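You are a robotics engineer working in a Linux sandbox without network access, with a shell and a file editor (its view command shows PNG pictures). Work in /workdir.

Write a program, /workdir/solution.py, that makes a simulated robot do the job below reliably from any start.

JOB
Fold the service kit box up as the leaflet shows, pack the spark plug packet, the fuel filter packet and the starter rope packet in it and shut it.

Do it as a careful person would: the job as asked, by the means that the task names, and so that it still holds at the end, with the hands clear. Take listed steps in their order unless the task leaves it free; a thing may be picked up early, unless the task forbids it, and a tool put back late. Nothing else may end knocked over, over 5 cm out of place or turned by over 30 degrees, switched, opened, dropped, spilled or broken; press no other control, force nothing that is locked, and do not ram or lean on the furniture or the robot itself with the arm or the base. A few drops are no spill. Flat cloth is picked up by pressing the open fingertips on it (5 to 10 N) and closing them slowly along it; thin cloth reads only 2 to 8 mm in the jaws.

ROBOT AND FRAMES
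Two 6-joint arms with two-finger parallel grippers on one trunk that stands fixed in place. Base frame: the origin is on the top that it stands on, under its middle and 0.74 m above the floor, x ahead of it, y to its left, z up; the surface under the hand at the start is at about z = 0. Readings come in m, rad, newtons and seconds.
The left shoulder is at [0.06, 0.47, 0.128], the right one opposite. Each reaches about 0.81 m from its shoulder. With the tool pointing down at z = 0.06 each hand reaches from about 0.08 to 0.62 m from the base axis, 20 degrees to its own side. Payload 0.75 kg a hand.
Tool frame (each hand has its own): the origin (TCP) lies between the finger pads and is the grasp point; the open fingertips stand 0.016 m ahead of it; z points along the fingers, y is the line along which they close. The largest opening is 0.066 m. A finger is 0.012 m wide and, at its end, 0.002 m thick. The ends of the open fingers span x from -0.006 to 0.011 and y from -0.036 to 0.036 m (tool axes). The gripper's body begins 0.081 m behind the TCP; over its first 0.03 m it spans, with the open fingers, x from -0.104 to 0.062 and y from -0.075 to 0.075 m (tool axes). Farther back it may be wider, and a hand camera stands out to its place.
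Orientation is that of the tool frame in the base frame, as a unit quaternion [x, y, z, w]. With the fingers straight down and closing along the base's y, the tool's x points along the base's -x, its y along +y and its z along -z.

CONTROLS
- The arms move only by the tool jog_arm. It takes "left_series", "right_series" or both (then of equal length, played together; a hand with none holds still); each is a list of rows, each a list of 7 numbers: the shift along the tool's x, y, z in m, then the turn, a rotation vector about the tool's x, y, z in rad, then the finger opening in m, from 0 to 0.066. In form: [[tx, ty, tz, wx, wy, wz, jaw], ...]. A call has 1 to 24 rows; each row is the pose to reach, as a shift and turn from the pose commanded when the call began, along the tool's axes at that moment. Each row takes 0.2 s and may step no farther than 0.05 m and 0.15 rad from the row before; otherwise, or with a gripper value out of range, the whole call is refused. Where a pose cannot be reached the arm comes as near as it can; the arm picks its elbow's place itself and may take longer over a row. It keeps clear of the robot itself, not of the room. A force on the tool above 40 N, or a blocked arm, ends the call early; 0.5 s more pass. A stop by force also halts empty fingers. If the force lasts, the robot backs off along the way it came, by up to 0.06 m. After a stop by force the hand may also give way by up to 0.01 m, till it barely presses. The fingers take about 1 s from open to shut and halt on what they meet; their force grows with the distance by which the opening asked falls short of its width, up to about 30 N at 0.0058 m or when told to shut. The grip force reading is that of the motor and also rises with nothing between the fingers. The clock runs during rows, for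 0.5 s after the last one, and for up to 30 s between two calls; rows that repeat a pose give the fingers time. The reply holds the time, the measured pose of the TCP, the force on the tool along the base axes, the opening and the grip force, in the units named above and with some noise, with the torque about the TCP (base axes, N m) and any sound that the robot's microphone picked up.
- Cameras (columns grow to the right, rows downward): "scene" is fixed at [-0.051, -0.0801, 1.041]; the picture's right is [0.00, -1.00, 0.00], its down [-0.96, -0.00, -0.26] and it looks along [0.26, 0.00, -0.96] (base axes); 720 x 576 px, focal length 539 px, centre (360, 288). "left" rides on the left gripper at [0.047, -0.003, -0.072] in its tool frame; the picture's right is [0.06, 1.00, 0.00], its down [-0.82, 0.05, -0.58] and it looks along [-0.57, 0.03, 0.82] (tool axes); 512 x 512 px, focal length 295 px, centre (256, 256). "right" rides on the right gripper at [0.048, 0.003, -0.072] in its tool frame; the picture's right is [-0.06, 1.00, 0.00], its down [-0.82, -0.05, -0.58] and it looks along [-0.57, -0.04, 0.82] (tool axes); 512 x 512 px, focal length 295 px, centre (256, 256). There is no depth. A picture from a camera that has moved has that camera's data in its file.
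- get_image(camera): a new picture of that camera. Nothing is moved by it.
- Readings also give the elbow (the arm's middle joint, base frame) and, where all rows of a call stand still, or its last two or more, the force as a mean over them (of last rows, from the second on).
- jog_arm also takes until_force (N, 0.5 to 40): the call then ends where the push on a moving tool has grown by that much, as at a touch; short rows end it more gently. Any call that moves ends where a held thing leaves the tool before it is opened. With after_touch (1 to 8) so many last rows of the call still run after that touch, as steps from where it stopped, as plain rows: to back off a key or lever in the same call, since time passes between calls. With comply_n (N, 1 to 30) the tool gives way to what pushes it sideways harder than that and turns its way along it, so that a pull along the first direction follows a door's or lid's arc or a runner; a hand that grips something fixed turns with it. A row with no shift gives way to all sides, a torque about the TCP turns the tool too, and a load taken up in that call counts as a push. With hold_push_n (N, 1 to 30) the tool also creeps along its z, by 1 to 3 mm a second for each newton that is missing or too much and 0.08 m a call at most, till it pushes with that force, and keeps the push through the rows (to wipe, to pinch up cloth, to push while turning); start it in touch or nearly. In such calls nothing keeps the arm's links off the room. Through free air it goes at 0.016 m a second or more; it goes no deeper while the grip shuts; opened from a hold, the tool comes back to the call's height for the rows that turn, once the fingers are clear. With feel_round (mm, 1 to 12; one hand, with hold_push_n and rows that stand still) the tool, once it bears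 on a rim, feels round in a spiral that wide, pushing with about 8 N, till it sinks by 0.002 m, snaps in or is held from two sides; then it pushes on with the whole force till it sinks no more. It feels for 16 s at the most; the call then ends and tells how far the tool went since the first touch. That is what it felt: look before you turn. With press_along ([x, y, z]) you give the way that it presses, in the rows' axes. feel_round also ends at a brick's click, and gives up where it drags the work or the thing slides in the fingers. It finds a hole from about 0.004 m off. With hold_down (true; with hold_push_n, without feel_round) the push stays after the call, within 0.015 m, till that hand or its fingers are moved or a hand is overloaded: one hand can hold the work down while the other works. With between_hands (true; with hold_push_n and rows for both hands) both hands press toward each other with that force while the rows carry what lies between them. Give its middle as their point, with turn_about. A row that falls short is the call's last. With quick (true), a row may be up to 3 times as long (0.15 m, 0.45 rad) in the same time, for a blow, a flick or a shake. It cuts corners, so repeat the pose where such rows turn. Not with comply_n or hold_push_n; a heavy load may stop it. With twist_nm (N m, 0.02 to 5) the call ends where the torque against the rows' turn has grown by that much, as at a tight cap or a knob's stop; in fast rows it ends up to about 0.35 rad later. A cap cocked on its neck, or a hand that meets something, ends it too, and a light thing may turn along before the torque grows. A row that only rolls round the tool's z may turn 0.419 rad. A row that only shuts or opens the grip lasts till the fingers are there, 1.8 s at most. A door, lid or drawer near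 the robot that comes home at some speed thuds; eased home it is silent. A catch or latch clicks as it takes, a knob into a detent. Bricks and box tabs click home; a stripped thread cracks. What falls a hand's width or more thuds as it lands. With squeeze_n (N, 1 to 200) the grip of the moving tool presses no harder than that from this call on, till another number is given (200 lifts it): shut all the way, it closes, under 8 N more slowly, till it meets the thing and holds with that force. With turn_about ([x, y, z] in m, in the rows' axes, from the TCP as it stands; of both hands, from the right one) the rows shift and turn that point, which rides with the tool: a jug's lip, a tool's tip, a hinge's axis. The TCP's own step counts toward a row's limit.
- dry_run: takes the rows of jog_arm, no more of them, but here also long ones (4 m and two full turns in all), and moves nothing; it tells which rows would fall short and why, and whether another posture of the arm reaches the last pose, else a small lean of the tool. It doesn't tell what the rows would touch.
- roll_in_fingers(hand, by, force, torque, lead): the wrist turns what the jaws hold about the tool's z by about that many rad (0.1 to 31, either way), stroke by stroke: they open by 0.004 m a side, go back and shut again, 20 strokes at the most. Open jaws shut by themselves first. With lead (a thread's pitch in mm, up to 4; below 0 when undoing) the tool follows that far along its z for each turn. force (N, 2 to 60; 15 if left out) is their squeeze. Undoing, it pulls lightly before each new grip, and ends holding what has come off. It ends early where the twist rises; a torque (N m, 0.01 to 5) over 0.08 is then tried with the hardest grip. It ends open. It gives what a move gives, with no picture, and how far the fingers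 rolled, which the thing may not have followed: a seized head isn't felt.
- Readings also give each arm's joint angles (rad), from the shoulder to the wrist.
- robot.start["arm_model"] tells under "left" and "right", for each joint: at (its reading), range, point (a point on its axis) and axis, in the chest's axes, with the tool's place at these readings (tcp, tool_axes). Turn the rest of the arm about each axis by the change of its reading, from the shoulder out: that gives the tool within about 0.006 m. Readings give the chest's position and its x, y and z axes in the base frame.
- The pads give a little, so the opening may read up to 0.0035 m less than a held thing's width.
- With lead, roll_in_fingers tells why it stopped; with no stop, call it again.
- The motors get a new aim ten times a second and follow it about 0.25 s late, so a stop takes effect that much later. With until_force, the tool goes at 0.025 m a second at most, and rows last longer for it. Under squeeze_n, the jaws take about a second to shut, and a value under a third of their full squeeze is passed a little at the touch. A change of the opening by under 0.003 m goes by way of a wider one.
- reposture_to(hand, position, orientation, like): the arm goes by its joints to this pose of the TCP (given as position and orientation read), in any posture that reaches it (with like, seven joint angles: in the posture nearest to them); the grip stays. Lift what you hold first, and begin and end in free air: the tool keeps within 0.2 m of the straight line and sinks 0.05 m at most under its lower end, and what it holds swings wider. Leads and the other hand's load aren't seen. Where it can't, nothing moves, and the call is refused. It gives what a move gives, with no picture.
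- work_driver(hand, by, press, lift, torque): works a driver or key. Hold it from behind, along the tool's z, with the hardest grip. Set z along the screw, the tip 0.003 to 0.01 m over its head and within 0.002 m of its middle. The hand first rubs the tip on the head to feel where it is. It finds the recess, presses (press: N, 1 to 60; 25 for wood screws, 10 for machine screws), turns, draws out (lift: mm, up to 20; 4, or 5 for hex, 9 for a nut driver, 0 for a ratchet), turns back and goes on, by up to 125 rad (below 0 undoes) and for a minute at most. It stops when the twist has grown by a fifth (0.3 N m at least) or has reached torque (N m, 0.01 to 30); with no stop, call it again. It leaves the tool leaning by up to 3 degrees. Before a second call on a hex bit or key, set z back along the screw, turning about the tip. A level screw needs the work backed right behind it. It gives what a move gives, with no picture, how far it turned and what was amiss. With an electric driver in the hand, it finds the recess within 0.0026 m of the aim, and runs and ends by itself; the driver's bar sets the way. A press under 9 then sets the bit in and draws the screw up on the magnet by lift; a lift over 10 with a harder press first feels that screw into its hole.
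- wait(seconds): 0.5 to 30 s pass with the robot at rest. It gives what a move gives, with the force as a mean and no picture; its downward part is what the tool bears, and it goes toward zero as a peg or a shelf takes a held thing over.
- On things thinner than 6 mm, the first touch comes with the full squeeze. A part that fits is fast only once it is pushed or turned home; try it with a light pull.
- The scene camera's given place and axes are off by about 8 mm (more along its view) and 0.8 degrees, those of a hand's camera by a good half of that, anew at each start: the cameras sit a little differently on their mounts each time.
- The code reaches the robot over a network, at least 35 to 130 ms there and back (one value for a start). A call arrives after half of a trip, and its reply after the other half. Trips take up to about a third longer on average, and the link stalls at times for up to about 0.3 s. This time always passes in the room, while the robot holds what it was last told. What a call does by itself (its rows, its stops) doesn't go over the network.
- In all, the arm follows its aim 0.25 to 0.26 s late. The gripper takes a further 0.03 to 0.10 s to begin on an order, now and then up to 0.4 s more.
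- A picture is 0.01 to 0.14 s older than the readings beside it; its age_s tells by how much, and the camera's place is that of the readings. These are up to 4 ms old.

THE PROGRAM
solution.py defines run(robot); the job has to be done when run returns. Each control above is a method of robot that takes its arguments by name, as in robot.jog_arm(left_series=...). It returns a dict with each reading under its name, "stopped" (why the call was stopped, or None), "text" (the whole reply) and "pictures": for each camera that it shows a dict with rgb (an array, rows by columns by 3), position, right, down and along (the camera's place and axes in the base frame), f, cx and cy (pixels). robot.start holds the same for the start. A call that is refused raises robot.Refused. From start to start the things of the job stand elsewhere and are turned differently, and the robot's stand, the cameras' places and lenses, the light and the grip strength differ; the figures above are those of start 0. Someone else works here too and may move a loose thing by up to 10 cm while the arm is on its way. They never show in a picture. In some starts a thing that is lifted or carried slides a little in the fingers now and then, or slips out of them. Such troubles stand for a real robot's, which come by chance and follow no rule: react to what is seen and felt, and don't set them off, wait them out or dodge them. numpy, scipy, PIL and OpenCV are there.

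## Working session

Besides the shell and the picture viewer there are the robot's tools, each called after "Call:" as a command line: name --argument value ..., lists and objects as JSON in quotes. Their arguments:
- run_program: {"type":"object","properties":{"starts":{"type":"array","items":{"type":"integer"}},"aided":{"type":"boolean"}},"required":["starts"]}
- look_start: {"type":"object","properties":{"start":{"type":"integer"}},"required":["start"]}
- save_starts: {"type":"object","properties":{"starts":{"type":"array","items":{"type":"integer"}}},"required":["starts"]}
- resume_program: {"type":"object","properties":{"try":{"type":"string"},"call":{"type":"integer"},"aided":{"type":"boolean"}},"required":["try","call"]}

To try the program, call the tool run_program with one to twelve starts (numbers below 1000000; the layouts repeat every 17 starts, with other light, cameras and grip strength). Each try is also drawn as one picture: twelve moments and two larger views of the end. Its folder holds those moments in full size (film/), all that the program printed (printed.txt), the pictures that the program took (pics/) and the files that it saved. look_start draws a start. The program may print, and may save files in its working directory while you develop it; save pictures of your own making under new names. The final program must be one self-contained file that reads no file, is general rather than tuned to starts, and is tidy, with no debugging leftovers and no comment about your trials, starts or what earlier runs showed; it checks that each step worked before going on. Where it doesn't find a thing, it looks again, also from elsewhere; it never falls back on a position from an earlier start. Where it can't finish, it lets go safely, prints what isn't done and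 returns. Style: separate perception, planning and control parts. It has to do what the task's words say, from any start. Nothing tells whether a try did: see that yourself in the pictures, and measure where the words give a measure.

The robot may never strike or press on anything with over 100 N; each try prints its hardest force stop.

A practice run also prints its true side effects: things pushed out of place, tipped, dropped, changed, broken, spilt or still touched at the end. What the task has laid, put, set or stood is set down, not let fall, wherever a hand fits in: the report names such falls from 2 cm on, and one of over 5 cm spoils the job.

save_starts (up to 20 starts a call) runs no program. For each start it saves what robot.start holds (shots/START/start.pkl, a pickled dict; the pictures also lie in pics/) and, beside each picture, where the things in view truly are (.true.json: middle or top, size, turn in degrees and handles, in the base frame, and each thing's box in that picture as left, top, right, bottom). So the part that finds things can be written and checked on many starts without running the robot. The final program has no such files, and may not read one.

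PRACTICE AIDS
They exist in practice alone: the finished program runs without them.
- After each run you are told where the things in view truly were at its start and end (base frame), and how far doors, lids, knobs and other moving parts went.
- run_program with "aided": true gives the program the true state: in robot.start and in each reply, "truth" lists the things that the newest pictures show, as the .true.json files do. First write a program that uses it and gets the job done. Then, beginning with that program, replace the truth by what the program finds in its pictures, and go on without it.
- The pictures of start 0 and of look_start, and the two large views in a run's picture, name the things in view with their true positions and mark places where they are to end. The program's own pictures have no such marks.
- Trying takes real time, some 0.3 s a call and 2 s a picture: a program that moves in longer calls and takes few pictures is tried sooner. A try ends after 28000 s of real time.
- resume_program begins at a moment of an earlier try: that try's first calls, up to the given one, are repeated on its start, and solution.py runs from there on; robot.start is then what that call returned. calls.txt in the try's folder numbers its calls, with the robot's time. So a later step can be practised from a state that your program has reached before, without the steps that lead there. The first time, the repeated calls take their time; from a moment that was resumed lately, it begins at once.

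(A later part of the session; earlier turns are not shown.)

```bash
cd /workdir && cat src/20_perception.py dev/h.py dev/ex.py solution.py
```

```text
# ======================================================================================
# Perception
# ======================================================================================


class View:
    """One picture with its camera's data as given, and the colour maps drawn from it."""

    def __init__(self, camera, picture, joints=None, tool=None, jaw=None):
        self.camera, self.joints, self.tool, self.jaw = camera, joints, tool, jaw
        axes = np.column_stack([picture["right"], picture["down"], picture["along"]])
        self.given = pose(picture["position"], Rotation.from_matrix(axes).as_matrix())
        self.f, self.centre = picture["f"], np.array([picture["cx"], picture["cy"]]) - 0.5
        self.rgb = np.ascontiguousarray(picture["rgb"])
        self.size = np.array(self.rgb.shape[1::-1])
        r, g, b = np.moveaxis(self.rgb.astype(np.float32), 2, 0)
        self.tan = (r + g) / 2 - 0.75 * b          # high on card, lower on wood, near zero on the robot
        dark = ((self.rgb.max(2) < 110) & (r - b < 0.12 * r + 8)).astype(np.uint8)
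        dark = cv2.morphologyEx(dark, cv2.MORPH_OPEN, np.ones((7, 7), np.uint8))
        self.robot = cv2.dilate(dark, np.ones((9, 9), np.uint8))

    def project(self, eye, points):
        """Pixels of points seen from the camera pose eye; points behind it land far outside."""
        p = (points - eye[:3, 3]) @ eye[:3, :3]
        return np.where(p[..., 2:] > 0.01, self.f * p[..., :2] / np.maximum(p[..., 2:], 0.01) + self.centre, -1e4)

    def on_plane(self, eye, pixels, z):
        rays = lifted((np.asarray(pixels, float) - self.centre) / self.f, 1.0) @ eye[:3, :3].T
        return eye[:3, 3] + rays * (z - eye[2, 3]) / np.minimum(rays[..., 2:], -1e-3)

    def shows(self, pixels, border=3):
        return ((pixels > border) & (pixels < self.size - 1 - border)).all(-1)

    def pose_jacobian(self, eye, points):
        """Change of each pixel with a small shift and turn of the camera along its own axes."""
        x, y, z = ((points - eye[:3, 3]) @ eye[:3, :3]).T
        x, y, o = x / z, y / z, np.zeros_like(z)
        return self.f * np.stack([np.stack([-1 / z, o, x / z, x * y, -1 - x * x, y], -1),
                                  np.stack([o, -1 / z, y / z, 1 + y * y, -x * y, -x], -1)], 1)


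def sample(image, pixels, outside=0.0):
    flat = np.asarray(pixels, np.float32).reshape(-1, 2)
    padded = np.resize(flat, (-(-max(len(flat), 1) // 512), 512, 2))
    values = cv2.remap(image, padded[..., 0], padded[..., 1], cv2.INTER_LINEAR, borderValue=outside)
    return values.reshape((-1,) + image.shape[2:])[:len(flat)].reshape(np.shape(pixels)[:-1] + image.shape[2:])


def nudge(step):
    return pose(step[:3], rotation(step[3:]))


def pose_step(A, B):
    D = inverse(A) @ B
    return np.r_[D[:3, 3], rotation_vector(D[:3, :3])]


def edge_normals(view, eye, points, tangents, outward):
    """Pixels of edge points, and the picture direction across each edge that leads off its face."""
    pixels = view.project(eye, points)
    along = unit(view.project(eye, points + 1e-4 * tangents) - pixels)
    across = np.stack([along[:, 1], -along[:, 0]], -1)
    off_face = view.project(eye, points + 1e-4 * outward) - pixels
    return pixels, across * np.sign((across * off_face).sum(1, keepdims=True))


def find_steps(image, hidden, pixels, normals, reach):
    """Distance along each normal to the clearest fall in image, and how clear that fall is."""
    offsets = np.arange(-reach - 2, reach + 2.01, 0.5)
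    line = pixels[:, None] + offsets[:, None] * normals[:, None]
    v = sample(image, line)
    fall = (v[:, :-4] + v[:, 1:-3] - v[:, 3:-1] - v[:, 4:]) / 2 / np.maximum(v[:, :-4], 60)
    fall[sample(hidden, line, 1)[:, 2:-2] > 0] = 0
    offsets = offsets[2:-2]
    best = np.clip(np.argmax(fall * np.exp(-0.5 * (offsets / reach) ** 2), 1), 1, len(offsets) - 2)
    a, b, c = (fall[np.arange(len(best)), best + k] for k in (-1, 0, 1))
    return offsets[best] + 0.5 * np.clip((a - c) / (2 * np.minimum(a - 2 * b + c, -1e-6)), -1, 1), b


def hidden_by_card(eye, points, poses, skip=()):
    """Which points (carton frame) have a panel between them and the camera."""
    hidden = np.zeros(len(points), bool)
    for name, T in poses.items():
        if name in skip:
            continue
        back = inverse(T)
        a, b = transform(back, eye[:3, 3]) - CARD / 2 * EZ, transform(back, points) - CARD / 2 * EZ
        through = (a[2] * b[:, 2] < 0) & (np.abs(b[:, 2]) > 0.7 * CARD)
        if through.any():
            hits = a + (b[through] - a) * (a[2] / (a[2] - b[through, 2:]))
            hidden[through] |= inside_outline(PANELS[name].outline, hits[:, :2])
    return hidden


def visible_edges(view, eye, angles, names):
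    """Points, tangents and outward directions of the cut edges of these panels that the camera sees."""
    poses, found = panel_poses(angles), [np.zeros((0, 9))]
    for name in names:
        if name not in CUT_EDGES:
            continue
        T, (flat, tangents) = poses[name], CUT_EDGES[name]
        local_eye = transform(inverse(T), eye[:3, 3])
        points = lifted(flat, CARD if local_eye[2] > CARD / 2 else 0.0)
        steep = np.abs(unit(local_eye - points)[:, 2]) > 0.15
        tangents = lifted(tangents, 0.0)
        found.append(np.hstack([transform(T, points), tangents @ T[:3, :3].T, np.cross(tangents, EZ) @ T[:3, :3].T])[steep])
    edges = np.vstack(found)
    edges = edges[view.shows(view.project(eye, edges[:, :3]))]
    edges = edges[~hidden_by_card(eye, edges[:, :3], poses)]
    return edges[:, :3], edges[:, 3:6], edges[:, 6:]


EdgeFit = namedtuple("EdgeFit", "eye information matched share")


def fit_edges(view, start, prior, covariance, edges_from, reaches, image=None, hidden=None):
    """Camera pose that lays model edges on the picture's edges, held near prior by covariance."""
    image = view.tan if image is None else image
    hidden = view.robot if hidden is None else hidden
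    eye, stiffness = start, np.linalg.inv(covariance)
    for reach in reaches:
        points, tangents, outward = edges_from(eye)
        if len(points) < 12:
            return None
        pixels, normals = edge_normals(view, eye, points, tangents, outward)
        shift, clearness = find_steps(image, hidden, pixels, normals, reach)
        in_view = max(1, (sample(hidden, pixels, 1) == 0).sum())
        keep = clearness > 0.13
        points, normals, target = points[keep], normals[keep], (pixels + shift[:, None] * normals)[keep]
        if len(points) < 12:
            return None
        scale = max(0.5, reach / 5)
        for _ in range(4):
            miss = ((target - view.project(eye, points)) * normals).sum(1)
            J = np.einsum("ni,nij->nj", normals, view.pose_jacobian(eye, points))
            weight = 0.15 / (scale ** 2 + miss ** 2)
            information = J.T @ (J * weight[:, None])
            eye = eye @ nudge(np.linalg.solve(information + stiffness,
                                              J.T @ (weight * miss) + stiffness @ pose_step(eye, prior)))
    matched = int((np.abs(miss) < 1.0).sum())
    return EdgeFit(eye, information, matched, matched / in_view)


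def fit_edges_widely(view, prior, covariance, edges_from, **maps):
    """fit_edges from starts spread over the prior's uncertainty; the best match is returned."""
    points = edges_from(prior)[0]
    if len(points) < 12:
        return None
    J = view.pose_jacobian(prior, points).reshape(-1, 6)
    root = np.linalg.cholesky(covariance)
    _, spread, ways = np.linalg.svd(J @ root / np.sqrt(len(points)), full_matrices=False)
    widest = float(np.clip(2 * spread[0], 5, 40))
    reaches = [widest * k for k in (1, 0.7, 0.5, 0.3, 0.2) if widest * k > 4] + [4, 3]
    starts = [prior] + [prior @ nudge(root @ way * k) for k in (1.3, -1.3, 2.6, -2.6)
                        for way, pixels in zip(ways[:3], spread) if pixels * abs(k) > 5]
    best = None
    for start in starts:
        fit = fit_edges(view, start, prior, covariance, edges_from, reaches, **maps)
        if fit and (best is None or fit.matched * fit.share > best.matched * best.share):
            best = fit
        if best and best.share > 0.7 and best.matched > 100:
            break
    return best


def _finger_edges():
    found = []
    for s in (-1, 1):
        for a, b, outward in (((8.5, 33, 15.5), (-1.5, 33, 15.5), (0, -1, 0)), ((-2, 33, 13), (-6.8, 33, -14), (0, -1, 0)),
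                              ((8.7, 35, 14.3), (13.2, 43.6, -8.3), (1, 0, 0))):
            points, tangents = along_segments([np.array([a, b]) * [1e-3, s * 1e-3, 1e-3]], 0.001)
            found.append((points, tangents, np.tile(np.multiply(outward, [1, s, 1]), (len(points), 1))))
    return tuple(np.vstack(part) for part in zip(*found))


FINGER_EDGES = _finger_edges()


class Estimator:
    """Kalman filter over the arms' joint offsets, the cameras' mounting errors and the carton's place."""

    OFFSETS = {"left": slice(0, 6), "right": slice(12, 18)}
    MOUNT = {"left": slice(6, 12), "right": slice(18, 24), "scene": slice(24, 30)}
    CARTON = slice(30, 33)
    PICTURE_NOISE = np.diag(np.r_[[0.0005] * 3, [0.002] * 3] ** 2)

    def __init__(self):
        arm = [0.015, 0.012, 0.012, 0.04, 0.04, 0.04, 0.004, 0.004, 0.006, 0.007, 0.007, 0.007]
        self.state = np.zeros(33)
        self.covariance = np.diag(np.array(arm + arm + [0.008, 0.008, 0.016, 0.012, 0.012, 0.012, 1, 1, 1]) ** 2)

    @property
    def carton(self):
        return table_pose(*self.state[self.CARTON])

    def offsets(self, hand):
        return self.state[self.OFFSETS[hand]]

    def corrected(self, hand, joints, read_pose, state=None):
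        """True pose of something on the hand whose pose is read as read_pose."""
        offsets = (self.state if state is None else state)[self.OFFSETS[hand]]
        return forward(hand, joints + offsets) @ inverse(forward(hand, joints)) @ read_pose

    def eye(self, view, state=None):
        """True pose of the view's camera in the base frame."""
        state = self.state if state is None else state
        eye = view.given @ nudge(state[self.MOUNT[view.camera]])
        return eye if view.camera == "scene" else self.corrected(view.camera, view.joints, eye, state)

    def carton_eye(self, view, state=None):
        state = self.state if state is None else state
        return inverse(table_pose(*state[self.CARTON])) @ self.eye(view, state)

    def place_carton(self, place, shift, turn):
        """Take a new guess at the carton's place, that uncertain and unrelated to all else."""
        self.state[self.CARTON] = place
        self.covariance[self.CARTON, :] = self.covariance[:, self.CARTON] = 0
        self.loosen_carton(shift, turn)

    def loosen_carton(self, shift, turn):
        self.covariance[self.CARTON, self.CARTON] += np.diag([shift ** 2, shift ** 2, turn ** 2])

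    def _linearised(self, predict, state):
        eye = predict(state)
        return eye, np.stack([pose_step(eye, predict(state + 1e-5 * e)) for e in np.eye(len(state))], 1) / 1e-5

    def _fuse(self, predict, edges_from, view, least_matched, least_share, **maps):
        eye, H = self._linearised(predict, self.state)
        spread = H @ self.covariance @ H.T + self.PICTURE_NOISE
        fit = fit_edges_widely(view, eye, spread * 4, edges_from, **maps)
        if fit is None or fit.matched < least_matched or fit.share < least_share:
            return None
        noise = np.linalg.inv(fit.information + np.eye(6)) + self.PICTURE_NOISE
        state = self.state
        for _ in range(2):
            eye, H = self._linearised(predict, state)
            surprise = pose_step(eye, fit.eye) + H @ (state - self.state)
            weight = np.linalg.inv(H @ self.covariance @ H.T + noise)
            gain = self.covariance @ H.T @ weight
            state = self.state + gain @ surprise
        if surprise @ weight @ surprise > 45:
            return None
        self.state, self.covariance = state, self.covariance - gain @ H @ self.covariance
        self.covariance = (self.covariance + self.covariance.T) / 2
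        return fit

    def observe_carton(self, view, angles, names):
        """Learn from the edges of the named panels; gives the fit, or None if they were not found."""
        return self._fuse(lambda state: self.carton_eye(view, state),
                          lambda eye: visible_edges(view, eye, angles, names), view, 45, 0.45)

    def observe_fingers(self, view):
        """Learn a hand camera's mounting from the outline of the open fingertips."""
        mount = inverse(view.tool) @ view.given
        return self._fuse(lambda state: mount @ nudge(state[self.MOUNT[view.camera]]), lambda eye: FINGER_EDGES,
                          view, 90, 0.75, image=np.float32(150) - np.minimum(view.tan, 100), hidden=0 * view.robot)


# dev harness: proxy that logs, keeps truth, and snapshots state for resume
import sys,pickle,os,time,glob
from core import *
np.set_printoptions(precision=1,suppress=True,linewidth=220)
class Proxy:
    def __init__(s,r,n=0):
        s._r=r; s.start=r.start; s.Refused=r.Refused; s.n=n; s.truth={}; s.log=open('log.pkl','ab'); s.take(r.start)
    def take(s,r):
        for t in r.get('truth') or []: s.truth[t['name'].replace('service kit box ','')]=dict(t,n=s.n)
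    def __getattr__(s,name):
        def f(**k):
            s.n+=1; r=getattr(s._r,name)(**k); s.take(r)
            for key in r:
                if not key.startswith(('left_','right_','chest')) and 'joints allow' not in key and key not in('stopped','text','t','truth','pictures','taken'): print('   [%d]'%s.n,key,r[key])
            if r['stopped']: print('   [%d] STOP'%s.n,r['stopped'])
            pickle.dump((s.n,name,k,{a:b for a,b in r.items() if a not in('pictures','text')}),s.log); s.log.flush()
            if name=='get_image':
                s.lastpic=(s.n,k['camera'])
                cv2.imwrite('c%03d_%s.png'%s.lastpic,r['pictures'][k['camera']]['rgb'][:,:,::-1])
            return r
        return f
SHORT=lambda k:''.join(w[0] for w in k.split()).upper() if ' ' in k else k
class Dev:
    def __init__(s,robot,snap=None):
        st=pickle.load(open('/workdir/runs/%s/snap%d.pkl'%snap,'rb')) if snap else None
        s.r=Proxy(robot,st['n'] if st else 0); s.E=Estimator(); s.S=Servo(s.r,s.E); s.ang=dict(FLAT); s.x={}
        if st:
            s.E.__dict__.update(st['E']); s.ang=st['ang']; s.x=st['x']; s.r.truth=st['truth']
            for h in HANDS: s.S.arms[h].__dict__.update(st['arms'][h])
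    def snap(s,tag=''):
        pickle.dump(dict(n=s.r.n,E=s.E.__dict__,ang=s.ang,x=s.x,truth=s.r.truth,arms={h:s.S.arms[h].__dict__ for h in HANDS}),open('snap%d.pkl'%s.r.n,'wb')); print('SNAP',s.r.n,tag)
    def tbox(s):
        b=s.r.truth['service kit box']; return [*b['centre'][:2],b['yaw']*DEG]
    def tang(s):
        for k,t in s.r.truth.items():
            if 'now' in t: s.ang[k.replace('lid wing','wing').replace('lid flap','flap')]=t['now']*DEG
    def state(s,tag=''):
        b=s.r.truth['service kit box']
        print(s.r.n,tag,'box',b['centre'],b['yaw'],b['tilt'],' '.join('%s%s=%.0f'%('' if t['n']==s.r.n else '~',SHORT(k),t['now']) for k,t in s.r.truth.items() if 'now' in t and abs(t['now'])>1))
    def see(s,cam,tag='',names=None,loose=.003):
        v=s.S.view(cam); s.tang(); s.E.loosen_carton(loose,loose*8)
        f=s.E.observe_carton(v,s.ang,names or PANELS)
        pickle.dump(dict(v={k:x for k,x in v.__dict__.items() if k not in('tan','robot')},E=s.E.__dict__,ang=dict(s.ang),truth=s.r.truth),open('v%03d_%s.pkl'%(s.r.n,cam),'wb'))
        s.state('%s fit=%s'%(tag,f and '%d/%.2f'%f[2:])); return v
    def show(s,h,T=None,tag='',side=0):
        a=s.S.arms[h]; t=s.S.tool(h); tip=transform(inverse(s.E.carton)@t,fingertip(side,a.jaw))
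        print(s.r.n,tag,h[0],'tip',tip*1e3,*(['err',(t-T)[:3,3]*1e3] if T is not None else []),'F',s.E.carton[:3,:3].T@a.force,'w %.1f'%(a.jaw*1e3))
from h import *
def lean_axes(inward,lean,roll=1,side=0.):
    # tool leaning back from the push direction; roll=+1: tool +y is inward
    z=-EZ*np.cos(lean)+inward*np.sin(lean); z=rotation(inward*side)@z
    return tool_axes(z,roll*inward)
def best(hand,C,cands):
    sc=[min(joint_margin(solve_joints(hand,C@T)) for T,_ in w) for w in cands]; i=int(np.argmax(sc)); print('  variant',i,np.round(np.array(sc)*100)); return cands[i]
def goto(d,hand,T,jaw=None,h=.13):
    S=d.S; A=S.tool(hand); A2=A.copy(); A2[2,3]=max(A[2,3],h); B=T.copy(); B[2,3]=max(h,T[2,3])
    p=S.straight(hand,[(A2,None)],.035); q0=p[-1][0]; q1=solve_joints(hand,B); n=int(max(abs(q1-q0)/[.08,.08,.08,.12,.12,.14]))+1
    j=S.arms[hand].jaw_command if jaw is None else jaw
    p+=[(q0+(q1-q0)*k/n,j) for k in range(1,n+1)]+[(q,j) for q,_ in S.straight(hand,[(T,j)],.025,start=B)]
    S.follow({hand:p},free=True)
def hold(d,hand,xy,az,lean,jaw=.05,depth=.006,look=True):
    C=d.E.carton; back=np.array([np.cos(az),np.sin(az),0]); z=-EZ*np.cos(lean)-back*np.sin(lean)
    low=np.array([0.0085,0,.0155]) if lean>.05 else TIP
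    R=tool_axes(z,np.cross(EZ,back))
    if R[2,0]>0: R=tool_axes(z,-np.cross(EZ,back))
    T=tool_at([*xy,CARD],R,low); print('hold margin',joint_margin(solve_joints(hand,C@T)))
    goto(d,hand,C@pose(.04*EZ)@T,JAW_OPEN)
    if look: d.see(hand,'hold')
    C=d.E.carton
    d.S.move(hand,[(C@pose(.008*EZ)@T,jaw)],free=True); d.S.move(hand,[(C@pose(-depth*EZ)@T,None)],.005); d.show(hand,C@T,'held')
def fold_path(hinge,out,L,lean,roll,end,r,side=0.,pre=.004):
    R=lean_axes(-out,lean,roll,side); tp=fingertip(-roll,JAW_OPEN)
    at=lambda a,z:(tool_at(hinge*[1,1,0]+out*a+EZ*z,R,tp),JAW_OPEN)
    z0=.002*np.sin(lean)
    w=[at(L+.012,.03),at(L+.008,z0+.003),at(L+.004,z0-.002),at(L-pre,z0-.002)]
    knee=np.arcsin(r/L)
    for a in np.arange(8*DEG,knee,8*DEG): w.append(at((L-pre)*np.cos(a),.001+(L-pre)*np.sin(a)))
    for a in np.r_[np.arange(80*DEG,end,15*DEG),end]: w.append(at(r*np.cos(a)+.0015*np.sin(a),.0015+r*np.sin(a)-.0015*np.cos(a)))
    return w
import sys; sys.path.insert(0,'/workdir/dev')
from ex import *
def run(robot):
    d=Dev(robot,('006_start4',33)); S,E=d.S,d.E
    hold(d,'left',(-.03,.03),125*DEG,30*DEG)
    hinge=np.array([HALF_WIDTH,0,0])
    w=best('right',E.carton,[fold_path(hinge,EX,.0474,20*DEG,r,165*DEG,.035) for r in(1,-1)])
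    goto(d,'right',E.carton@w[0][0],JAW_OPEN); d.see('right'); C=E.carton; w=[(C@T,j) for T,j in w]; d.snap()
    for part in (w[1:3],w[3:4],w[4:6],w[6:10],w[10:12],w[12:14],w[14:16],w[16:]):
        S.move('right',part,.008); d.show('right',part[-1][0]); d.see('right',loose=.001)
    S.move('right',[(pose(C[:3,:3]@[.02,0,.05])@w[-1][0],None),(pose(C[:3,:3]@[.05,0,.08])@w[-1][0],None)]); d.see('right'); d.snap()
```

```bash
cd /workdir && cat runs/007_start4/printed.txt; cat runs/007_start4/calls.txt | tail -30; ls runs/007_start4 runs/007_start4/film; cat dev/mont.py; nproc; free -g; python3 dev/mont.py v/a.png 3 1 runs/007_start4/c04{1,3,5,7,9}*.png runs/007_start4/c051*.png
```

```text
hold margin 0.3406618319818075
35 hold fit=223/0.81 box [0.214, -0.144, 0.002] -38.0 0 
37 held l tip [-26.3  26.1   6.5] err [ 0.7 -0.8  1. ] F [ 1.2 -1.1  8.8] w 49.7
  variant 0 [68. 13.]
39  fit=226/0.80 box [0.214, -0.145, 0.002] -38.0 0 
SNAP 39 
40  r tip [117.9  -0.7  12.2] err [ 0.3 -1.2  2.2] F [ 5.8  2.5 15. ] w 65.7
41  fit=218/0.97 box [0.214, -0.145, 0.002] -38.0 0 
42  r tip [112.2   0.7  12.2] err [ 2.6 -1.7  2.3] F [ 7.6 11.5 -0.7] w 66.0
43  fit=211/0.97 box [0.214, -0.145, 0.002] -38.0 0 
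44  r tip [107.2   1.7  24.7] err [0.4 0.9 0.5] F [-0.6 -0.6 -7.9] w 66.0
45  fit=212/0.85 box [0.214, -0.146, 0.002] -39.0 0 
46  r tip [73.   0.4 47.9] err [-0.6 -0.2  1. ] F [ 3.6 12.8 -1.8] w 66.0
47  fit=246/0.77 box [0.214, -0.146, 0.002] -39.0 0 
48  r tip [53.9  1.2 47.2] err [-0.6  0.8  1. ] F [ 2.1 12.  -0.5] w 66.0
49  fit=198/0.72 box [0.214, -0.146, 0.002] -39.0 0 
50  r tip [43.7  0.6 36.6] err [ 3.3 -2.8  0.2] F [7.6 0.3 5.9] w 66.0
51  fit=190/0.75 box [0.214, -0.146, 0.002] -39.0 0 
52  r tip [33.9  0.5 22.5] err [ 1.5 -1.4 -0.8] F [2.8 2.7 4.3] w 66.0
53  fit=174/0.73 box [0.214, -0.146, 0.002] -39.0 0 
Traceback (most recent call last):
  File "solution.py", line 10, in run
    S.move('right',part,.008); d.show('right',part[-1][0]); d.see('right',loose=.001)
                                              ~~~~^^^^
IndexError: list index out of range
24 36.6 s get_image
25 37.6 s jog_arm
26 38.8 s jog_arm
27 40.1 s jog_arm
28 40.9 s jog_arm
29 41.9 s jog_arm
30 42.6 s jog_arm
31 43.4 s jog_arm
32 44.2 s jog_arm
33 47.0 s jog_arm
34 51.2 s jog_arm
35 51.3 s get_image
36 52.3 s jog_arm
37 53.8 s jog_arm
38 57.1 s jog_arm
39 57.2 s get_image
40 58.9 s jog_arm
41 59.0 s get_image
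42 60.1 s jog_arm
43 60.1 s get_image
44 61.2 s jog_arm
45 61.3 s get_image
46 63.4 s jog_arm
47 63.5 s get_image
48 65.0 s jog_arm
49 65.0 s get_image
50 66.5 s jog_arm
51 66.6 s get_image
52 68.0 s jog_arm
53 68.1 s get_image
runs/007_start4:
c035_left.png
c039_right.png
c041_right.png
c043_right.png
c045_right.png
c047_right.png
c049_right.png
c051_right.png
c053_right.png
calls.txt
film
film.png
log.pkl
pics
printed.txt
snap39.pkl
solution.py
v035_left.pkl
v039_right.pkl
v041_right.pkl
v043_right.pkl
v045_right.pkl
v047_right.pkl
v049_right.pkl
v051_right.pkl
v053_right.pkl

runs/007_start4/film:
00_0s.png
01_8s.png
02_13s.png
03_18s.png
04_25s.png
05_31s.png
06_42s.png
07_47s.png
08_52s.png
09_59s.png
10_65s.png
11_68s.png
import sys,cv2,numpy as np,glob,os
# usage: mont.py out cols scale files...
out,cols,sc=sys.argv[1],int(sys.argv[2]),float(sys.argv[3]); ims=[]
for f in sys.argv[4:]:
    im=cv2.imread(f); im=cv2.resize(im,None,fx=sc*512/im.shape[0],fy=sc*512/im.shape[0],interpolation=cv2.INTER_AREA)
    cv2.putText(im,os.path.basename(f)[:-4],(4,16),0,.5,(0,255,255),1); ims.append(im)
rows=[np.hstack(ims[i:i+cols]) for i in range(0,len(ims),cols)]
w=max(r.shape[1] for r in rows)
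cv2.imwrite(out,np.vstack([np.pad(r,((0,0),(0,w-r.shape[1]),(0,0))) for r in rows]))
2
               total        used        free      shared  buff/cache   available
Mem:               3           0           3           0           0           3
Swap:              0           0           0
```

View /workdir/v/a.png

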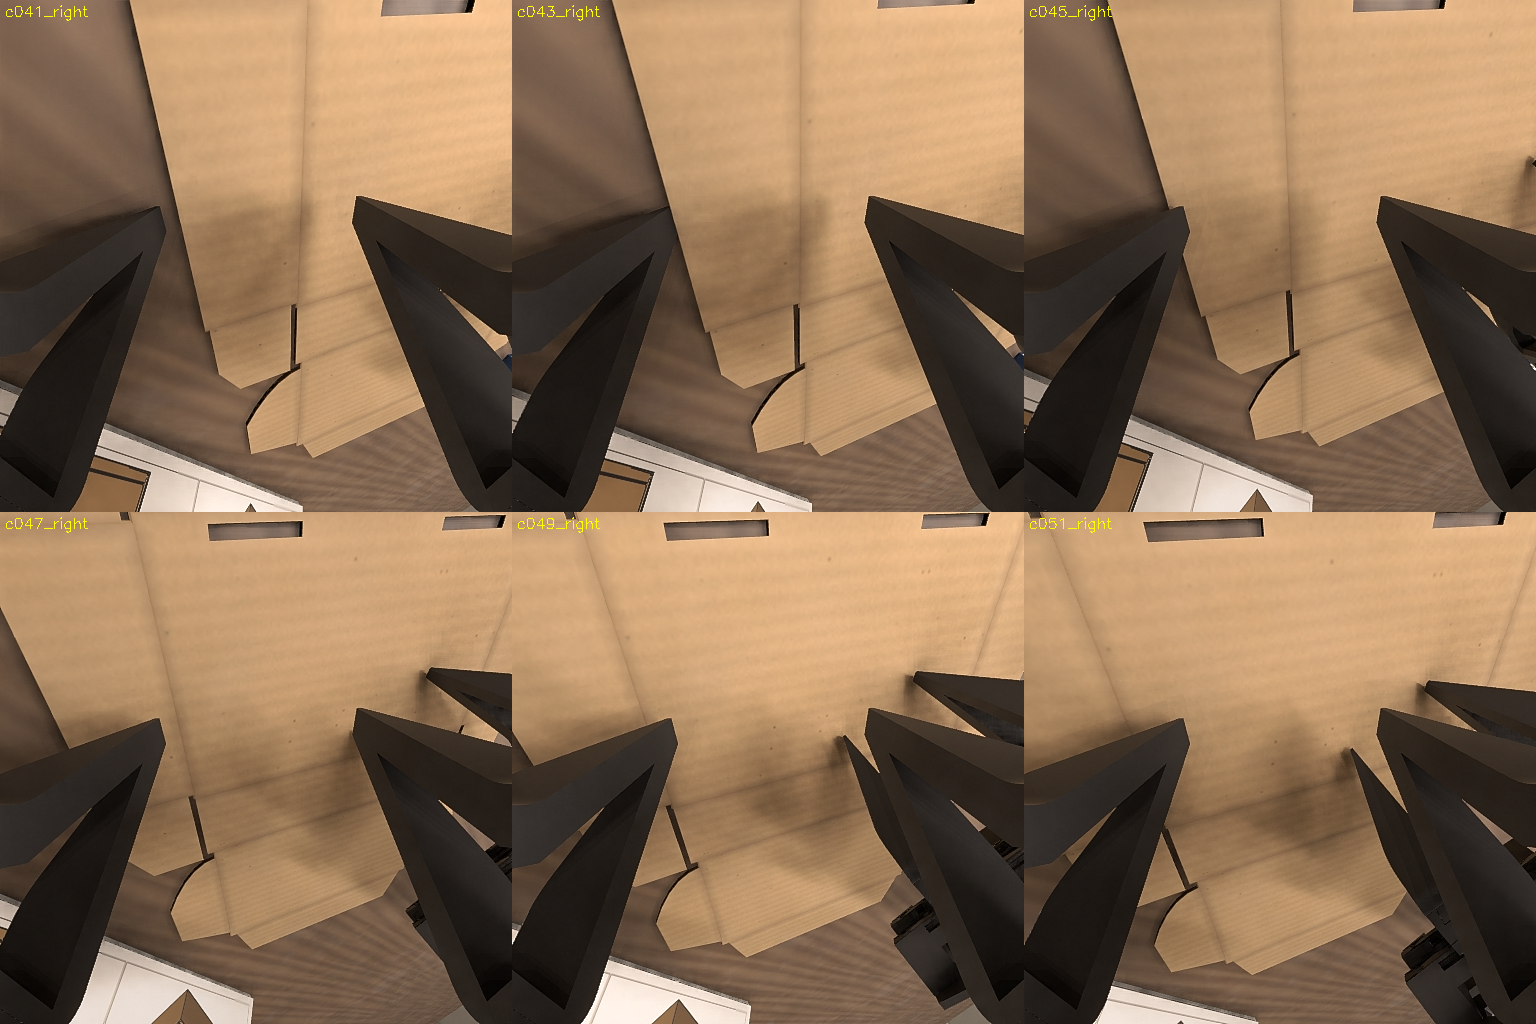

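Call:
look_start --start 4

```text
t: 0.0
left_position: [0.3737, 0.1876, 0.2073]
left_orientation: [0.0, 1.0, 0.005, -0.004]
left_contact_force: [-0.3, 0.3, -0.1]
left_ft_torque: [-0.03, 0.01, 0.03]
left_grip_width: 0.0658
left_finger_force: 0.0
left_joint angles: [0.733, 0.223, 0.0, 1.347, -0.002, 1.583, 0.733]
left_elbow: [0.154, 0.3857, 0.4059]
right_position: [0.3677, -0.199, 0.2073]
right_orientation: [-0.002, 1.0, -0.004, -0.004]
right_contact_force: [-0.3, -0.5, -0.3]
right_ft_torque: [-0.01, 0.04, -0.01]
right_grip_width: 0.066
right_finger_force: 0.0
right_joint angles: [0.723, 0.182, 0.0, 1.407, 0.0, 1.566, 0.719]
right_elbow: [0.1449, -0.3965, 0.4127]
chest position: [-0.0001, -0.0, 0.1283]
chest axes: [[1.0, 0.0, 0.0], [0.0, 1.0, 0.0], [0.0, 0.0, 1.0]]
pictures: runs/008_start4/pics/000_scene.png, runs/008_start4/pics/000_right.png, runs/008_start4/pics/000_left.png
```

View /workdir/runs/008_start4/pics/000_scene.png

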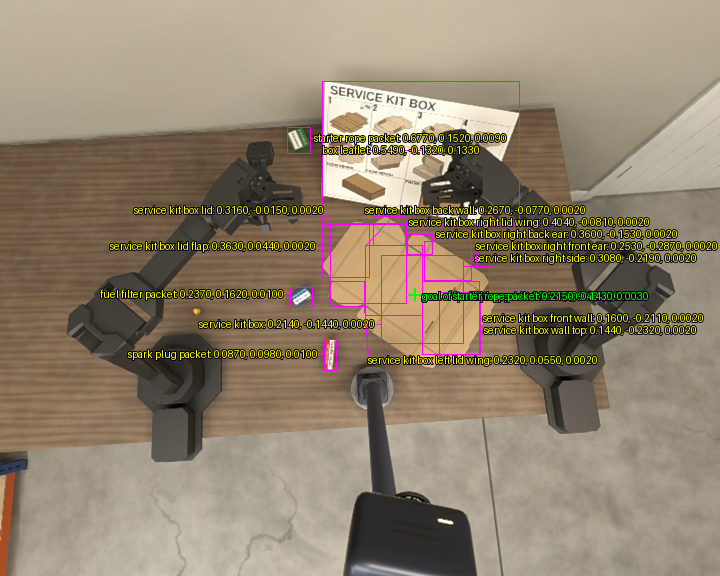

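View /workdir/runs/007_start4/film.png

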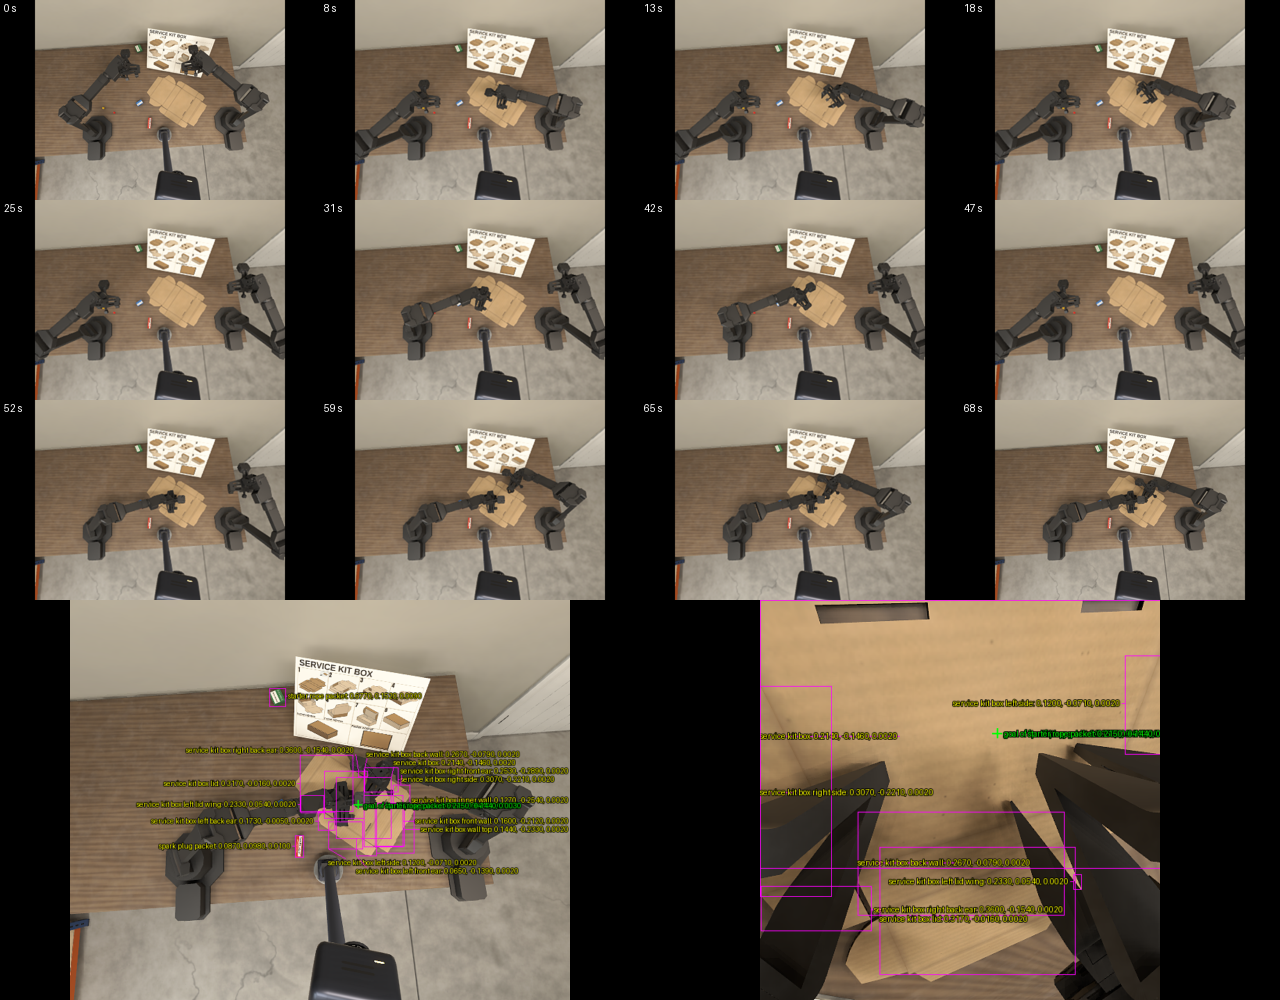

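```bash
cd /workdir && cat runs/003_start4/solution.py; cat runs/003_start4/printed.txt | head -60; cat shots/4/*/*.true.json 2>/dev/null | head -5; ls shots/4 shots/4/*
```

```text
import sys; sys.path.insert(0,'/workdir/dev')
from lib0 import *
def run(robot):
    b=Bot(robot); c,B=b.box(); X,Y=B[:,0],B[:,1]
    P=lambda x,y,z:c+B@np.array([x,y,z])
    # left holds the floor, leaning
    zl=unit([0.1,-0.5,-1]); Rl=frame(zl,[0.2,1,0])
    tip=P(-.04,0.02,0.003)
    b.go(left=[(tip-.016*zl+.12*Z,Rl,0)],right=[([.25,-.3,.2],b.cmd['right'][1])]); b.show('left'); b.pic('left')
    b.go(left=[(tip-.016*zl+.03*Z,Rl,0)]); b.show('left'); b.pic('left')
    for k in range(5):
        b.go(left=[(tip-.016*zl+(.02-.008*k)*Z,Rl,0)],step=.004); b.show('left')
    th=np.radians(55)
    zr=-X*np.cos(th)-Z*np.sin(th); Rr=frame(zr,-X)
    print(Rr)
    off=Rr@np.array([0,-.033,.016])
    tip=P(.17,0,0)
    b.go(right=[(tip-off+.1*Z,Rr,.066)]); b.show('right'); b.pic('right')
    b.go(right=[(tip-off+.03*Z,Rr,.066)]); b.show('right'); b.pic('right')
    for k in range(4):
        b.go(right=[(tip-off+(.02-.007*k)*Z,Rr,.066)],step=.004); b.show('right')
    b.pic('right')
    for k in range(1,7):
        b.go(right=[(tip-off-.001*Z-.008*k*X,Rr,.066)],step=.004); b.show('right')
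        b.pic('right'); b.angles()
    p=b.cmd['right'][0]
    for k in range(1,5):
        b.go(right=[(p+.006*k*Z-.002*k*X,Rr,.066)],step=.004); b.show('right')
        b.pic('right'); b.angles()
    b.pic('scene')
1  left p [ 0.1937 -0.0921  0.1398] err [0.3 4.4 2.5] rot [ 0.8 -0.4  0.2] F [-4.7 17.5 -2.9] w 0.0
3  left p [ 0.1949 -0.098   0.0555] err [ 1.5 -1.5  8.2] rot [-0.4 -0.9  0.2] F [ 0.8 -3.5  5.9] w 0.0
5  left p [ 0.195  -0.0984  0.045 ] err [ 1.6 -1.9  7.7] rot [-0.4 -0.9  0.2] F [ 1.  -4.   5.9] w 0.0
6  left p [ 0.1951 -0.0988  0.0361] err [ 1.7 -2.3  6.8] rot [-0.4 -0.9  0.2] F [ 0.3 -4.2  5.6] w 0.0
7  left p [ 0.1951 -0.0986  0.0294] err [ 1.7 -2.1  8.1] rot [-0.4 -0.9  0.1] F [ 0.1 -4.5  4.9] w 0.0
8  left p [ 0.1953 -0.0989  0.0214] err [ 1.9 -2.4  8.1] rot [-0.4 -1.   0.1] F [ 1.  -4.   5.4] w 0.0
9  left p [ 0.1954 -0.099   0.0157] err [ 2.  -2.5 10.4] rot [-0.7 -1.   0.1] F [-0.5 -3.4  8.2] w 0.0
[[-0.6157 -0.6455 -0.452 ]
 [-0.788   0.5043  0.3531]
 [-0.      0.5736 -0.8192]]
10  right p [ 0.3323 -0.2385  0.134 ] err [-1.6 -0.8  2. ] rot [-0.1 -0.3 -0.4] F [-10.7  -4.9  -3.8] w 0.066
12  right p [ 0.3356 -0.2367  0.0688] err [1.7 1.  6.8] rot [ 0.3 -0.5  0. ] F [1.9 1.9 5.2] w 0.066
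14  right p [ 0.3364 -0.2366  0.0575] err [2.5 1.1 5.5] rot [ 0.4 -0.6 -0.1] F [2.4 0.8 4.7] w 0.066
15  right p [ 0.3365 -0.2365  0.0508] err [2.6 1.2 5.8] rot [ 0.3 -0.5 -0.1] F [2.  0.7 4.8] w 0.066
16  right p [ 0.3366 -0.2363  0.0449] err [2.7 1.4 6.9] rot [ 0.4 -0.6 -0.1] F [2.5 1.3 5.1] w 0.066
17  right p [ 0.3361 -0.2366  0.0381] err [2.2 1.1 7.1] rot [ 0.4 -0.6 -0.1] F [3.4 0.4 4.5] w 0.066
19  right p [ 0.3299 -0.2326  0.0351] err [2.3 0.1 4.1] rot [ 0.4 -0.2  0.1] F [6.2 2.2 1.9] w 0.066
20 box [0.214, -0.145, 0.002] -38.0 0 {}
21  right p [ 0.3289 -0.2312  0.0342] err [ 7.6 -3.4  3.2] rot [ 0.3 -0.5 -0.4] F [15.1 -0.3  5.8] w 0.0659
22 box [0.214, -0.145, 0.002] -38.0 0 {}
23  right p [ 0.3248 -0.2281  0.0344] err [ 9.8 -5.2  3.4] rot [ 0.2 -0.8 -0.9] F [15.9 -0.2  3.2] w 0.066
24 box [0.214, -0.145, 0.002] -38.0 0 {}
25  right p [ 0.3185 -0.2232  0.0342] err [ 9.8 -5.2  3.2] rot [ 0.2 -0.7 -0.8] F [15.3  0.1  6.5] w 0.066
26 box [0.214, -0.145, 0.002] -38.0 0 {}
27  right p [ 0.3136 -0.2187  0.0346] err [11.2 -5.7  3.6] rot [ 0. -1. -1.] F [17.1 -2.9  7.2] w 0.066
28 box [0.214, -0.145, 0.002] -38.0 0 {}
29  right p [ 0.3102 -0.216   0.0344] err [14.1 -7.9  3.4] rot [-0.1 -1.3 -1.5] F [19.6 -4.5  6.1] w 0.066
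30 box [0.21, -0.143, 0.002] -38.0 0 {}
31  right p [ 0.3057 -0.2132  0.0344] err [11.2 -6.3 -2.6] rot [-0.4 -0.7 -1.1] F [16.1 -1.  -3.5] w 0.066
32 box [0.205, -0.14, 0.001] -38.0 0 {}
33  right p [ 0.3021 -0.2125  0.0374] err [ 9.2 -6.8 -5.6] rot [-0.7 -0.3 -1. ] F [14.3 -2.3 -6.2] w 0.066
34 box [0.202, -0.139, 0.002] -39.0 0 {'right side': 1.9}
35  right p [ 0.2999 -0.2119  0.042 ] err [ 8.6 -7.5 -7. ] rot [-0.8 -0.  -1.1] F [12.6 -2.9 -5.9] w 0.066
36 box [0.201, -0.138, 0.002] -39.0 0 {'right side': 7.2}
37  right p [ 0.2977 -0.2112  0.0482] err [ 7.9 -8.  -6.8] rot [-0.9 -0.1 -1.1] F [13.3 -1.3 -6.3] w 0.066
38 box [0.2, -0.138, 0.002] -39.0 0 {'right side': 14.8}
{"time_s": 0.0, "things": [{"name": "service kit box", "centre": [0.214, -0.144, 0.002], "size": [0.193, 0.123, 0.003], "yaw": -38.0, "tilt": 0, "foot_top_z": [0.0, 0.003]}, {"name": "spark plug packet", "centre": [0.087, 0.098, 0.01], "size": [0.075, 0.022, 0.02], "yaw": 172.0, "tilt": 0, "foot_top_z": [0.0, 0.02]}, {"name": "service kit box inside", "top": [0.215, -0.143, 0.003], "size": [0.166, 0.086], "yaw": -38.0}, {"name": "fuel filter packet", "centre": [0.237, 0.162, 0.01], "size": [0.046, 0.03, 0.02], "yaw": 120.0, "tilt": 0, "foot_top_z": [0.0, 0.02]}, {"name": "starter rope packet", "centre": [0.677, 0.152, 0.009], "size": [0.056, 0.046, 0.018], "yaw": 20.0, "tilt": 0, "foot_top_z": [0.0, 0.018], "box": [206, 328, 250, 367]}, {"name": "service kit box right back ear", "centre": [0.36, -0.153, 0.002], "handles": [[0.369, -0.134, 0.002]], "moves": "turns", "axis": [0.78, -0.62, 0.0], "pivot": [0.344, -0.174, 0.002], "now": 0.0, "shut_open": [90.0, 0.0]}, {"name": "service kit box right side", "centre": [0.308, -0.219, 0.002], "moves": "turns", "axis": [-0.62, -0.78, 0.0], "pivot": [0.289, -0.204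, 0.002], "now": 0.0, "shut_open": [90.0, 0.0]}, {"name": "box leaflet", "centre": [0.549, -0.132, 0.133], "size": [0.42, 0.193, 0.265], "yaw": -105.0, "tilt": 0, "foot_top_z": [0.0, 0.265], "box": [0, 199, 178, 512]}, {"name": "service kit box right lid wing", "centre": [0.404, -0.081, 0.002], "handles": [[0.421, -0.081, 0.002]], "moves": "turns", "axis": [-0.62, -0.78, 0.0], "pivot": [0.388, -0.072, 0.002], "now": 0.0, "shut_open": [90.0, 0.0], "box": [0, 138, 34, 179]}, {"name": "service kit box lid flap", "centre": [0.363, 0.044, 0.002], "handles": [[0.371, 0.054, 0.002]], "moves": "turns", "axis": [0.78, -0.62, 0.0], "pivot": [0.351, 0.029, 0.002], "now": 0.0, "shut_open": [90.0, 0.0], "box": [43, 0, 165, 177]}, {"name": "service kit box right front ear", "centre": [0.253, -0.287, 0.002], "handles": [[0.236, -0.303, 0.002]], "moves": "turns", "axis": [-0.78, 0.62, 0.0], "pivot": [0.272, -0.265, 0.002], "now": -0.0, "shut_open": [90.0, 0.0]}, {"name": "service kit box back wall", "centre": [0.267, -0.077, 0.002], "moves": "turns", "axis": [0.78, -0.62, 0.0], "pivot": [0.252, -0.096, 0.002], "now": -0.0, "shut_open": [90.0, 0.0]}, {"name": "service kit box left lid wing", "centre": [0.232, 0.055, 0.002], "handles": [[0.229, 0.072, 0.002]], "moves": "turns", "axis": [0.62, 0.78, 0.0], "pivot": [0.244, 0.042, 0.002], "now": 0.0, "shut_open": [90.0, 0.0]}, {"name": "service kit box lid", "centre": [0.316, -0.015, 0.002], "moves": "turns", "axis": [0.78, -0.62, 0.0], "pivot": [0.281, -0.059, 0.002], "now": -0.0, "shut_open": [90.0, 0.0], "box": [0, 0, 111, 165]}, {"name": "service kit box front wall", "centre": [0.16, -0.211, 0.002], "moves": "turns", "axis": [-0.78, 0.62, 0.0], "pivot": [0.175, -0.192, 0.002], "now": -0.0, "shut_open": [90.0, 0.0]}, {"name": "service kit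 box wall top", "centre": [0.144, -0.232, 0.002], "moves": "turns", "axis": [-0.78, 0.62, 0.0], "pivot": [0.146, -0.229, 0.002], "now": -0.0, "shut_open": [90.0, 0.0]}]}{"time_s": 0.0, "things": [{"name": "service kit box", "centre": [0.214, -0.144, 0.002], "size": [0.193, 0.123, 0.003], "yaw": -38.0, "tilt": 0, "foot_top_z": [0.0, 0.003], "box": [265, 0, 374, 65]}, {"name": "spark plug packet", "centre": [0.087, 0.098, 0.01], "size": [0.075, 0.022, 0.02], "yaw": 172.0, "tilt": 0, "foot_top_z": [0.0, 0.02]}, {"name": "service kit box inside", "top": [0.215, -0.143, 0.003], "size": [0.166, 0.086], "yaw": -38.0}, {"name": "fuel filter packet", "centre": [0.237, 0.162, 0.01], "size": [0.046, 0.03, 0.02], "yaw": 120.0, "tilt": 0, "foot_top_z": [0.0, 0.02]}, {"name": "starter rope packet", "centre": [0.677, 0.152, 0.009], "size": [0.056, 0.046, 0.018], "yaw": 20.0, "tilt": 0, "foot_top_z": [0.0, 0.018]}, {"name": "service kit box right back ear", "centre": [0.36, -0.153, 0.002], "handles": [[0.369, -0.134, 0.002]], "moves": "turns", "axis": [0.78, -0.62, 0.0], "pivot": [0.344, -0.174, 0.002], "now": 0.0, "shut_open": [90.0, 0.0], "box": [285, 65, 365, 142]}, {"name": "service kit box right side", "centre": [0.308, -0.219, 0.002], "moves": "turns", "axis": [-0.62, -0.78, 0.0], "pivot": [0.289, -0.204, 0.002], "now": 0.0, "shut_open": [90.0, 0.0], "box": [161, 0, 322, 113]}, {"name": "box leaflet", "centre": [0.549, -0.132, 0.133], "size": [0.42, 0.193, 0.265], "yaw": -105.0, "tilt": 0, "foot_top_z": [0.0, 0.265], "box": [69, 158, 512, 512]}, {"name": "service kit box right lid wing", "centre": [0.404, -0.081, 0.002], "handles": [[0.421, -0.081, 0.002]], "moves": "turns", "axis": [-0.62, -0.78, 0.0], "pivot": [0.388, -0.072, 0.002], "now": 0.0, "shut_open": [90.0, 0.0], "box":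 [364, 106, 443, 199]}, {"name": "service kit box lid flap", "centre": [0.363, 0.044, 0.002], "handles": [[0.371, 0.054, 0.002]], "moves": "turns", "axis": [0.78, -0.62, 0.0], "pivot": [0.351, 0.029, 0.002], "now": 0.0, "shut_open": [90.0, 0.0], "box": [452, 131, 512, 195]}, {"name": "service kit box right front ear", "centre": [0.253, -0.287, 0.002], "handles": [[0.236, -0.303, 0.002]], "moves": "turns", "axis": [-0.78, 0.62, 0.0], "pivot": [0.272, -0.265, 0.002], "now": -0.0, "shut_open": [90.0, 0.0]}, {"name": "service kit box back wall", "centre": [0.267, -0.077, 0.002], "moves": "turns", "axis": [0.78, -0.62, 0.0], "pivot": [0.252, -0.096, 0.002], "now": -0.0, "shut_open": [90.0, 0.0], "box": [325, 0, 460, 106]}, {"name": "service kit box left lid wing", "centre": [0.232, 0.055, 0.002], "handles": [[0.229, 0.072, 0.002]], "moves": "turns", "axis": [0.62, 0.78, 0.0], "pivot": [0.244, 0.042, 0.002], "now": 0.0, "shut_open": [90.0, 0.0]}, {"name": "service kit box lid", "centre": [0.316, -0.015, 0.002], "moves": "turns", "axis": [0.78, -0.62, 0.0], "pivot": [0.281, -0.059, 0.002], "now": -0.0, "shut_open": [90.0, 0.0], "box": [369, 0, 512, 184]}, {"name": "service kit box front wall", "centre": [0.16, -0.211, 0.002], "moves": "turns", "axis": [-0.78, 0.62, 0.0], "pivot": [0.175, -0.192, 0.002], "now": -0.0, "shut_open": [90.0, 0.0]}, {"name": "service kit box wall top", "centre": [0.144, -0.232, 0.002], "moves": "turns", "axis": [-0.78, 0.62, 0.0], "pivot": [0.146, -0.229, 0.002], "now": -0.0, "shut_open": [90.0, 0.0]}]}{"time_s": 0.0, "things": [{"name": "service kit box", "centre": [0.214, -0.144, 0.002], "size": [0.193, 0.123, 0.003], "yaw": -38.0, "tilt": 0, "foot_top_z": [0.0, 0.003], "box": [381, 255, 463, 343]}, {"name": "spark plug packet", "centre": [0.087, 0.098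, 0.01], "size": [0.075, 0.022, 0.02], "yaw": 172.0, "tilt": 0, "foot_top_z": [0.0, 0.02], "box": [324, 339, 336, 370]}, {"name": "service kit box inside", "top": [0.215, -0.143, 0.003], "size": [0.166, 0.086], "yaw": -38.0}, {"name": "fuel filter packet", "centre": [0.237, 0.162, 0.01], "size": [0.046, 0.03, 0.02], "yaw": 120.0, "tilt": 0, "foot_top_z": [0.0, 0.02], "box": [290, 287, 312, 307]}, {"name": "starter rope packet", "centre": [0.677, 0.152, 0.009], "size": [0.056, 0.046, 0.018], "yaw": 20.0, "tilt": 0, "foot_top_z": [0.0, 0.018], "box": [287, 127, 310, 153]}, {"name": "service kit box right back ear", "centre": [0.36, -0.153, 0.002], "handles": [[0.369, -0.134, 0.002]], "moves": "turns", "axis": [0.78, -0.62, 0.0], "pivot": [0.344, -0.174, 0.002], "now": 0.0, "shut_open": [90.0, 0.0], "box": [407, 234, 432, 254]}, {"name": "service kit box right side", "centre": [0.308, -0.219, 0.002], "moves": "turns", "axis": [-0.62, -0.78, 0.0], "pivot": [0.289, -0.204, 0.002], "now": 0.0, "shut_open": [90.0, 0.0], "box": [424, 241, 471, 280]}, {"name": "box leaflet", "centre": [0.549, -0.132, 0.133], "size": [0.42, 0.193, 0.265], "yaw": -105.0, "tilt": 0, "foot_top_z": [0.0, 0.265], "box": [322, 81, 519, 224]}, {"name": "service kit box right lid wing", "centre": [0.404, -0.081, 0.002], "handles": [[0.421, -0.081, 0.002]], "moves": "turns", "axis": [-0.62, -0.78, 0.0], "pivot": [0.388, -0.072, 0.002], "now": 0.0, "shut_open": [90.0, 0.0], "box": [373, 216, 405, 245]}, {"name": "service kit box lid flap", "centre": [0.363, 0.044, 0.002], "handles": [[0.371, 0.054, 0.002]], "moves": "turns", "axis": [0.78, -0.62, 0.0], "pivot": [0.351, 0.029, 0.002], "now": 0.0, "shut_open": [90.0, 0.0], "box": [322, 221, 369, 277]}, {"name": "service kit box right front ear", "centre": [0.253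, -0.287, 0.002], "handles": [[0.236, -0.303, 0.002]], "moves": "turns", "axis": [-0.78, 0.62, 0.0], "pivot": [0.272, -0.265, 0.002], "now": -0.0, "shut_open": [90.0, 0.0], "box": [463, 266, 489, 292]}, {"name": "service kit box back wall", "centre": [0.267, -0.077, 0.002], "moves": "turns", "axis": [0.78, -0.62, 0.0], "pivot": [0.252, -0.096, 0.002], "now": -0.0, "shut_open": [90.0, 0.0], "box": [365, 245, 422, 315]}, {"name": "service kit box left lid wing", "centre": [0.232, 0.055, 0.002], "handles": [[0.229, 0.072, 0.002]], "moves": "turns", "axis": [0.62, 0.78, 0.0], "pivot": [0.244, 0.042, 0.002], "now": 0.0, "shut_open": [90.0, 0.0], "box": [329, 281, 364, 306]}, {"name": "service kit box lid", "centre": [0.316, -0.015, 0.002], "moves": "turns", "axis": [0.78, -0.62, 0.0], "pivot": [0.281, -0.059, 0.002], "now": -0.0, "shut_open": [90.0, 0.0], "box": [330, 223, 406, 303]}, {"name": "service kit box front wall", "centre": [0.16, -0.211, 0.002], "moves": "turns", "axis": [-0.78, 0.62, 0.0], "pivot": [0.175, -0.192, 0.002], "now": -0.0, "shut_open": [90.0, 0.0], "box": [422, 281, 479, 354]}, {"name": "service kit box wall top", "centre": [0.144, -0.232, 0.002], "moves": "turns", "axis": [-0.78, 0.62, 0.0], "pivot": [0.146, -0.229, 0.002], "now": -0.0, "shut_open": [90.0, 0.0], "box": [439, 292, 480, 354]}]}shots/4/start.pkl

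shots/4:
pics
start.pkl

shots/4/pics:
000_left.json
000_left.png
000_left.true.json
000_right.json
000_right.png
000_right.true.json
000_scene.json
000_scene.png
000_scene.true.json
```

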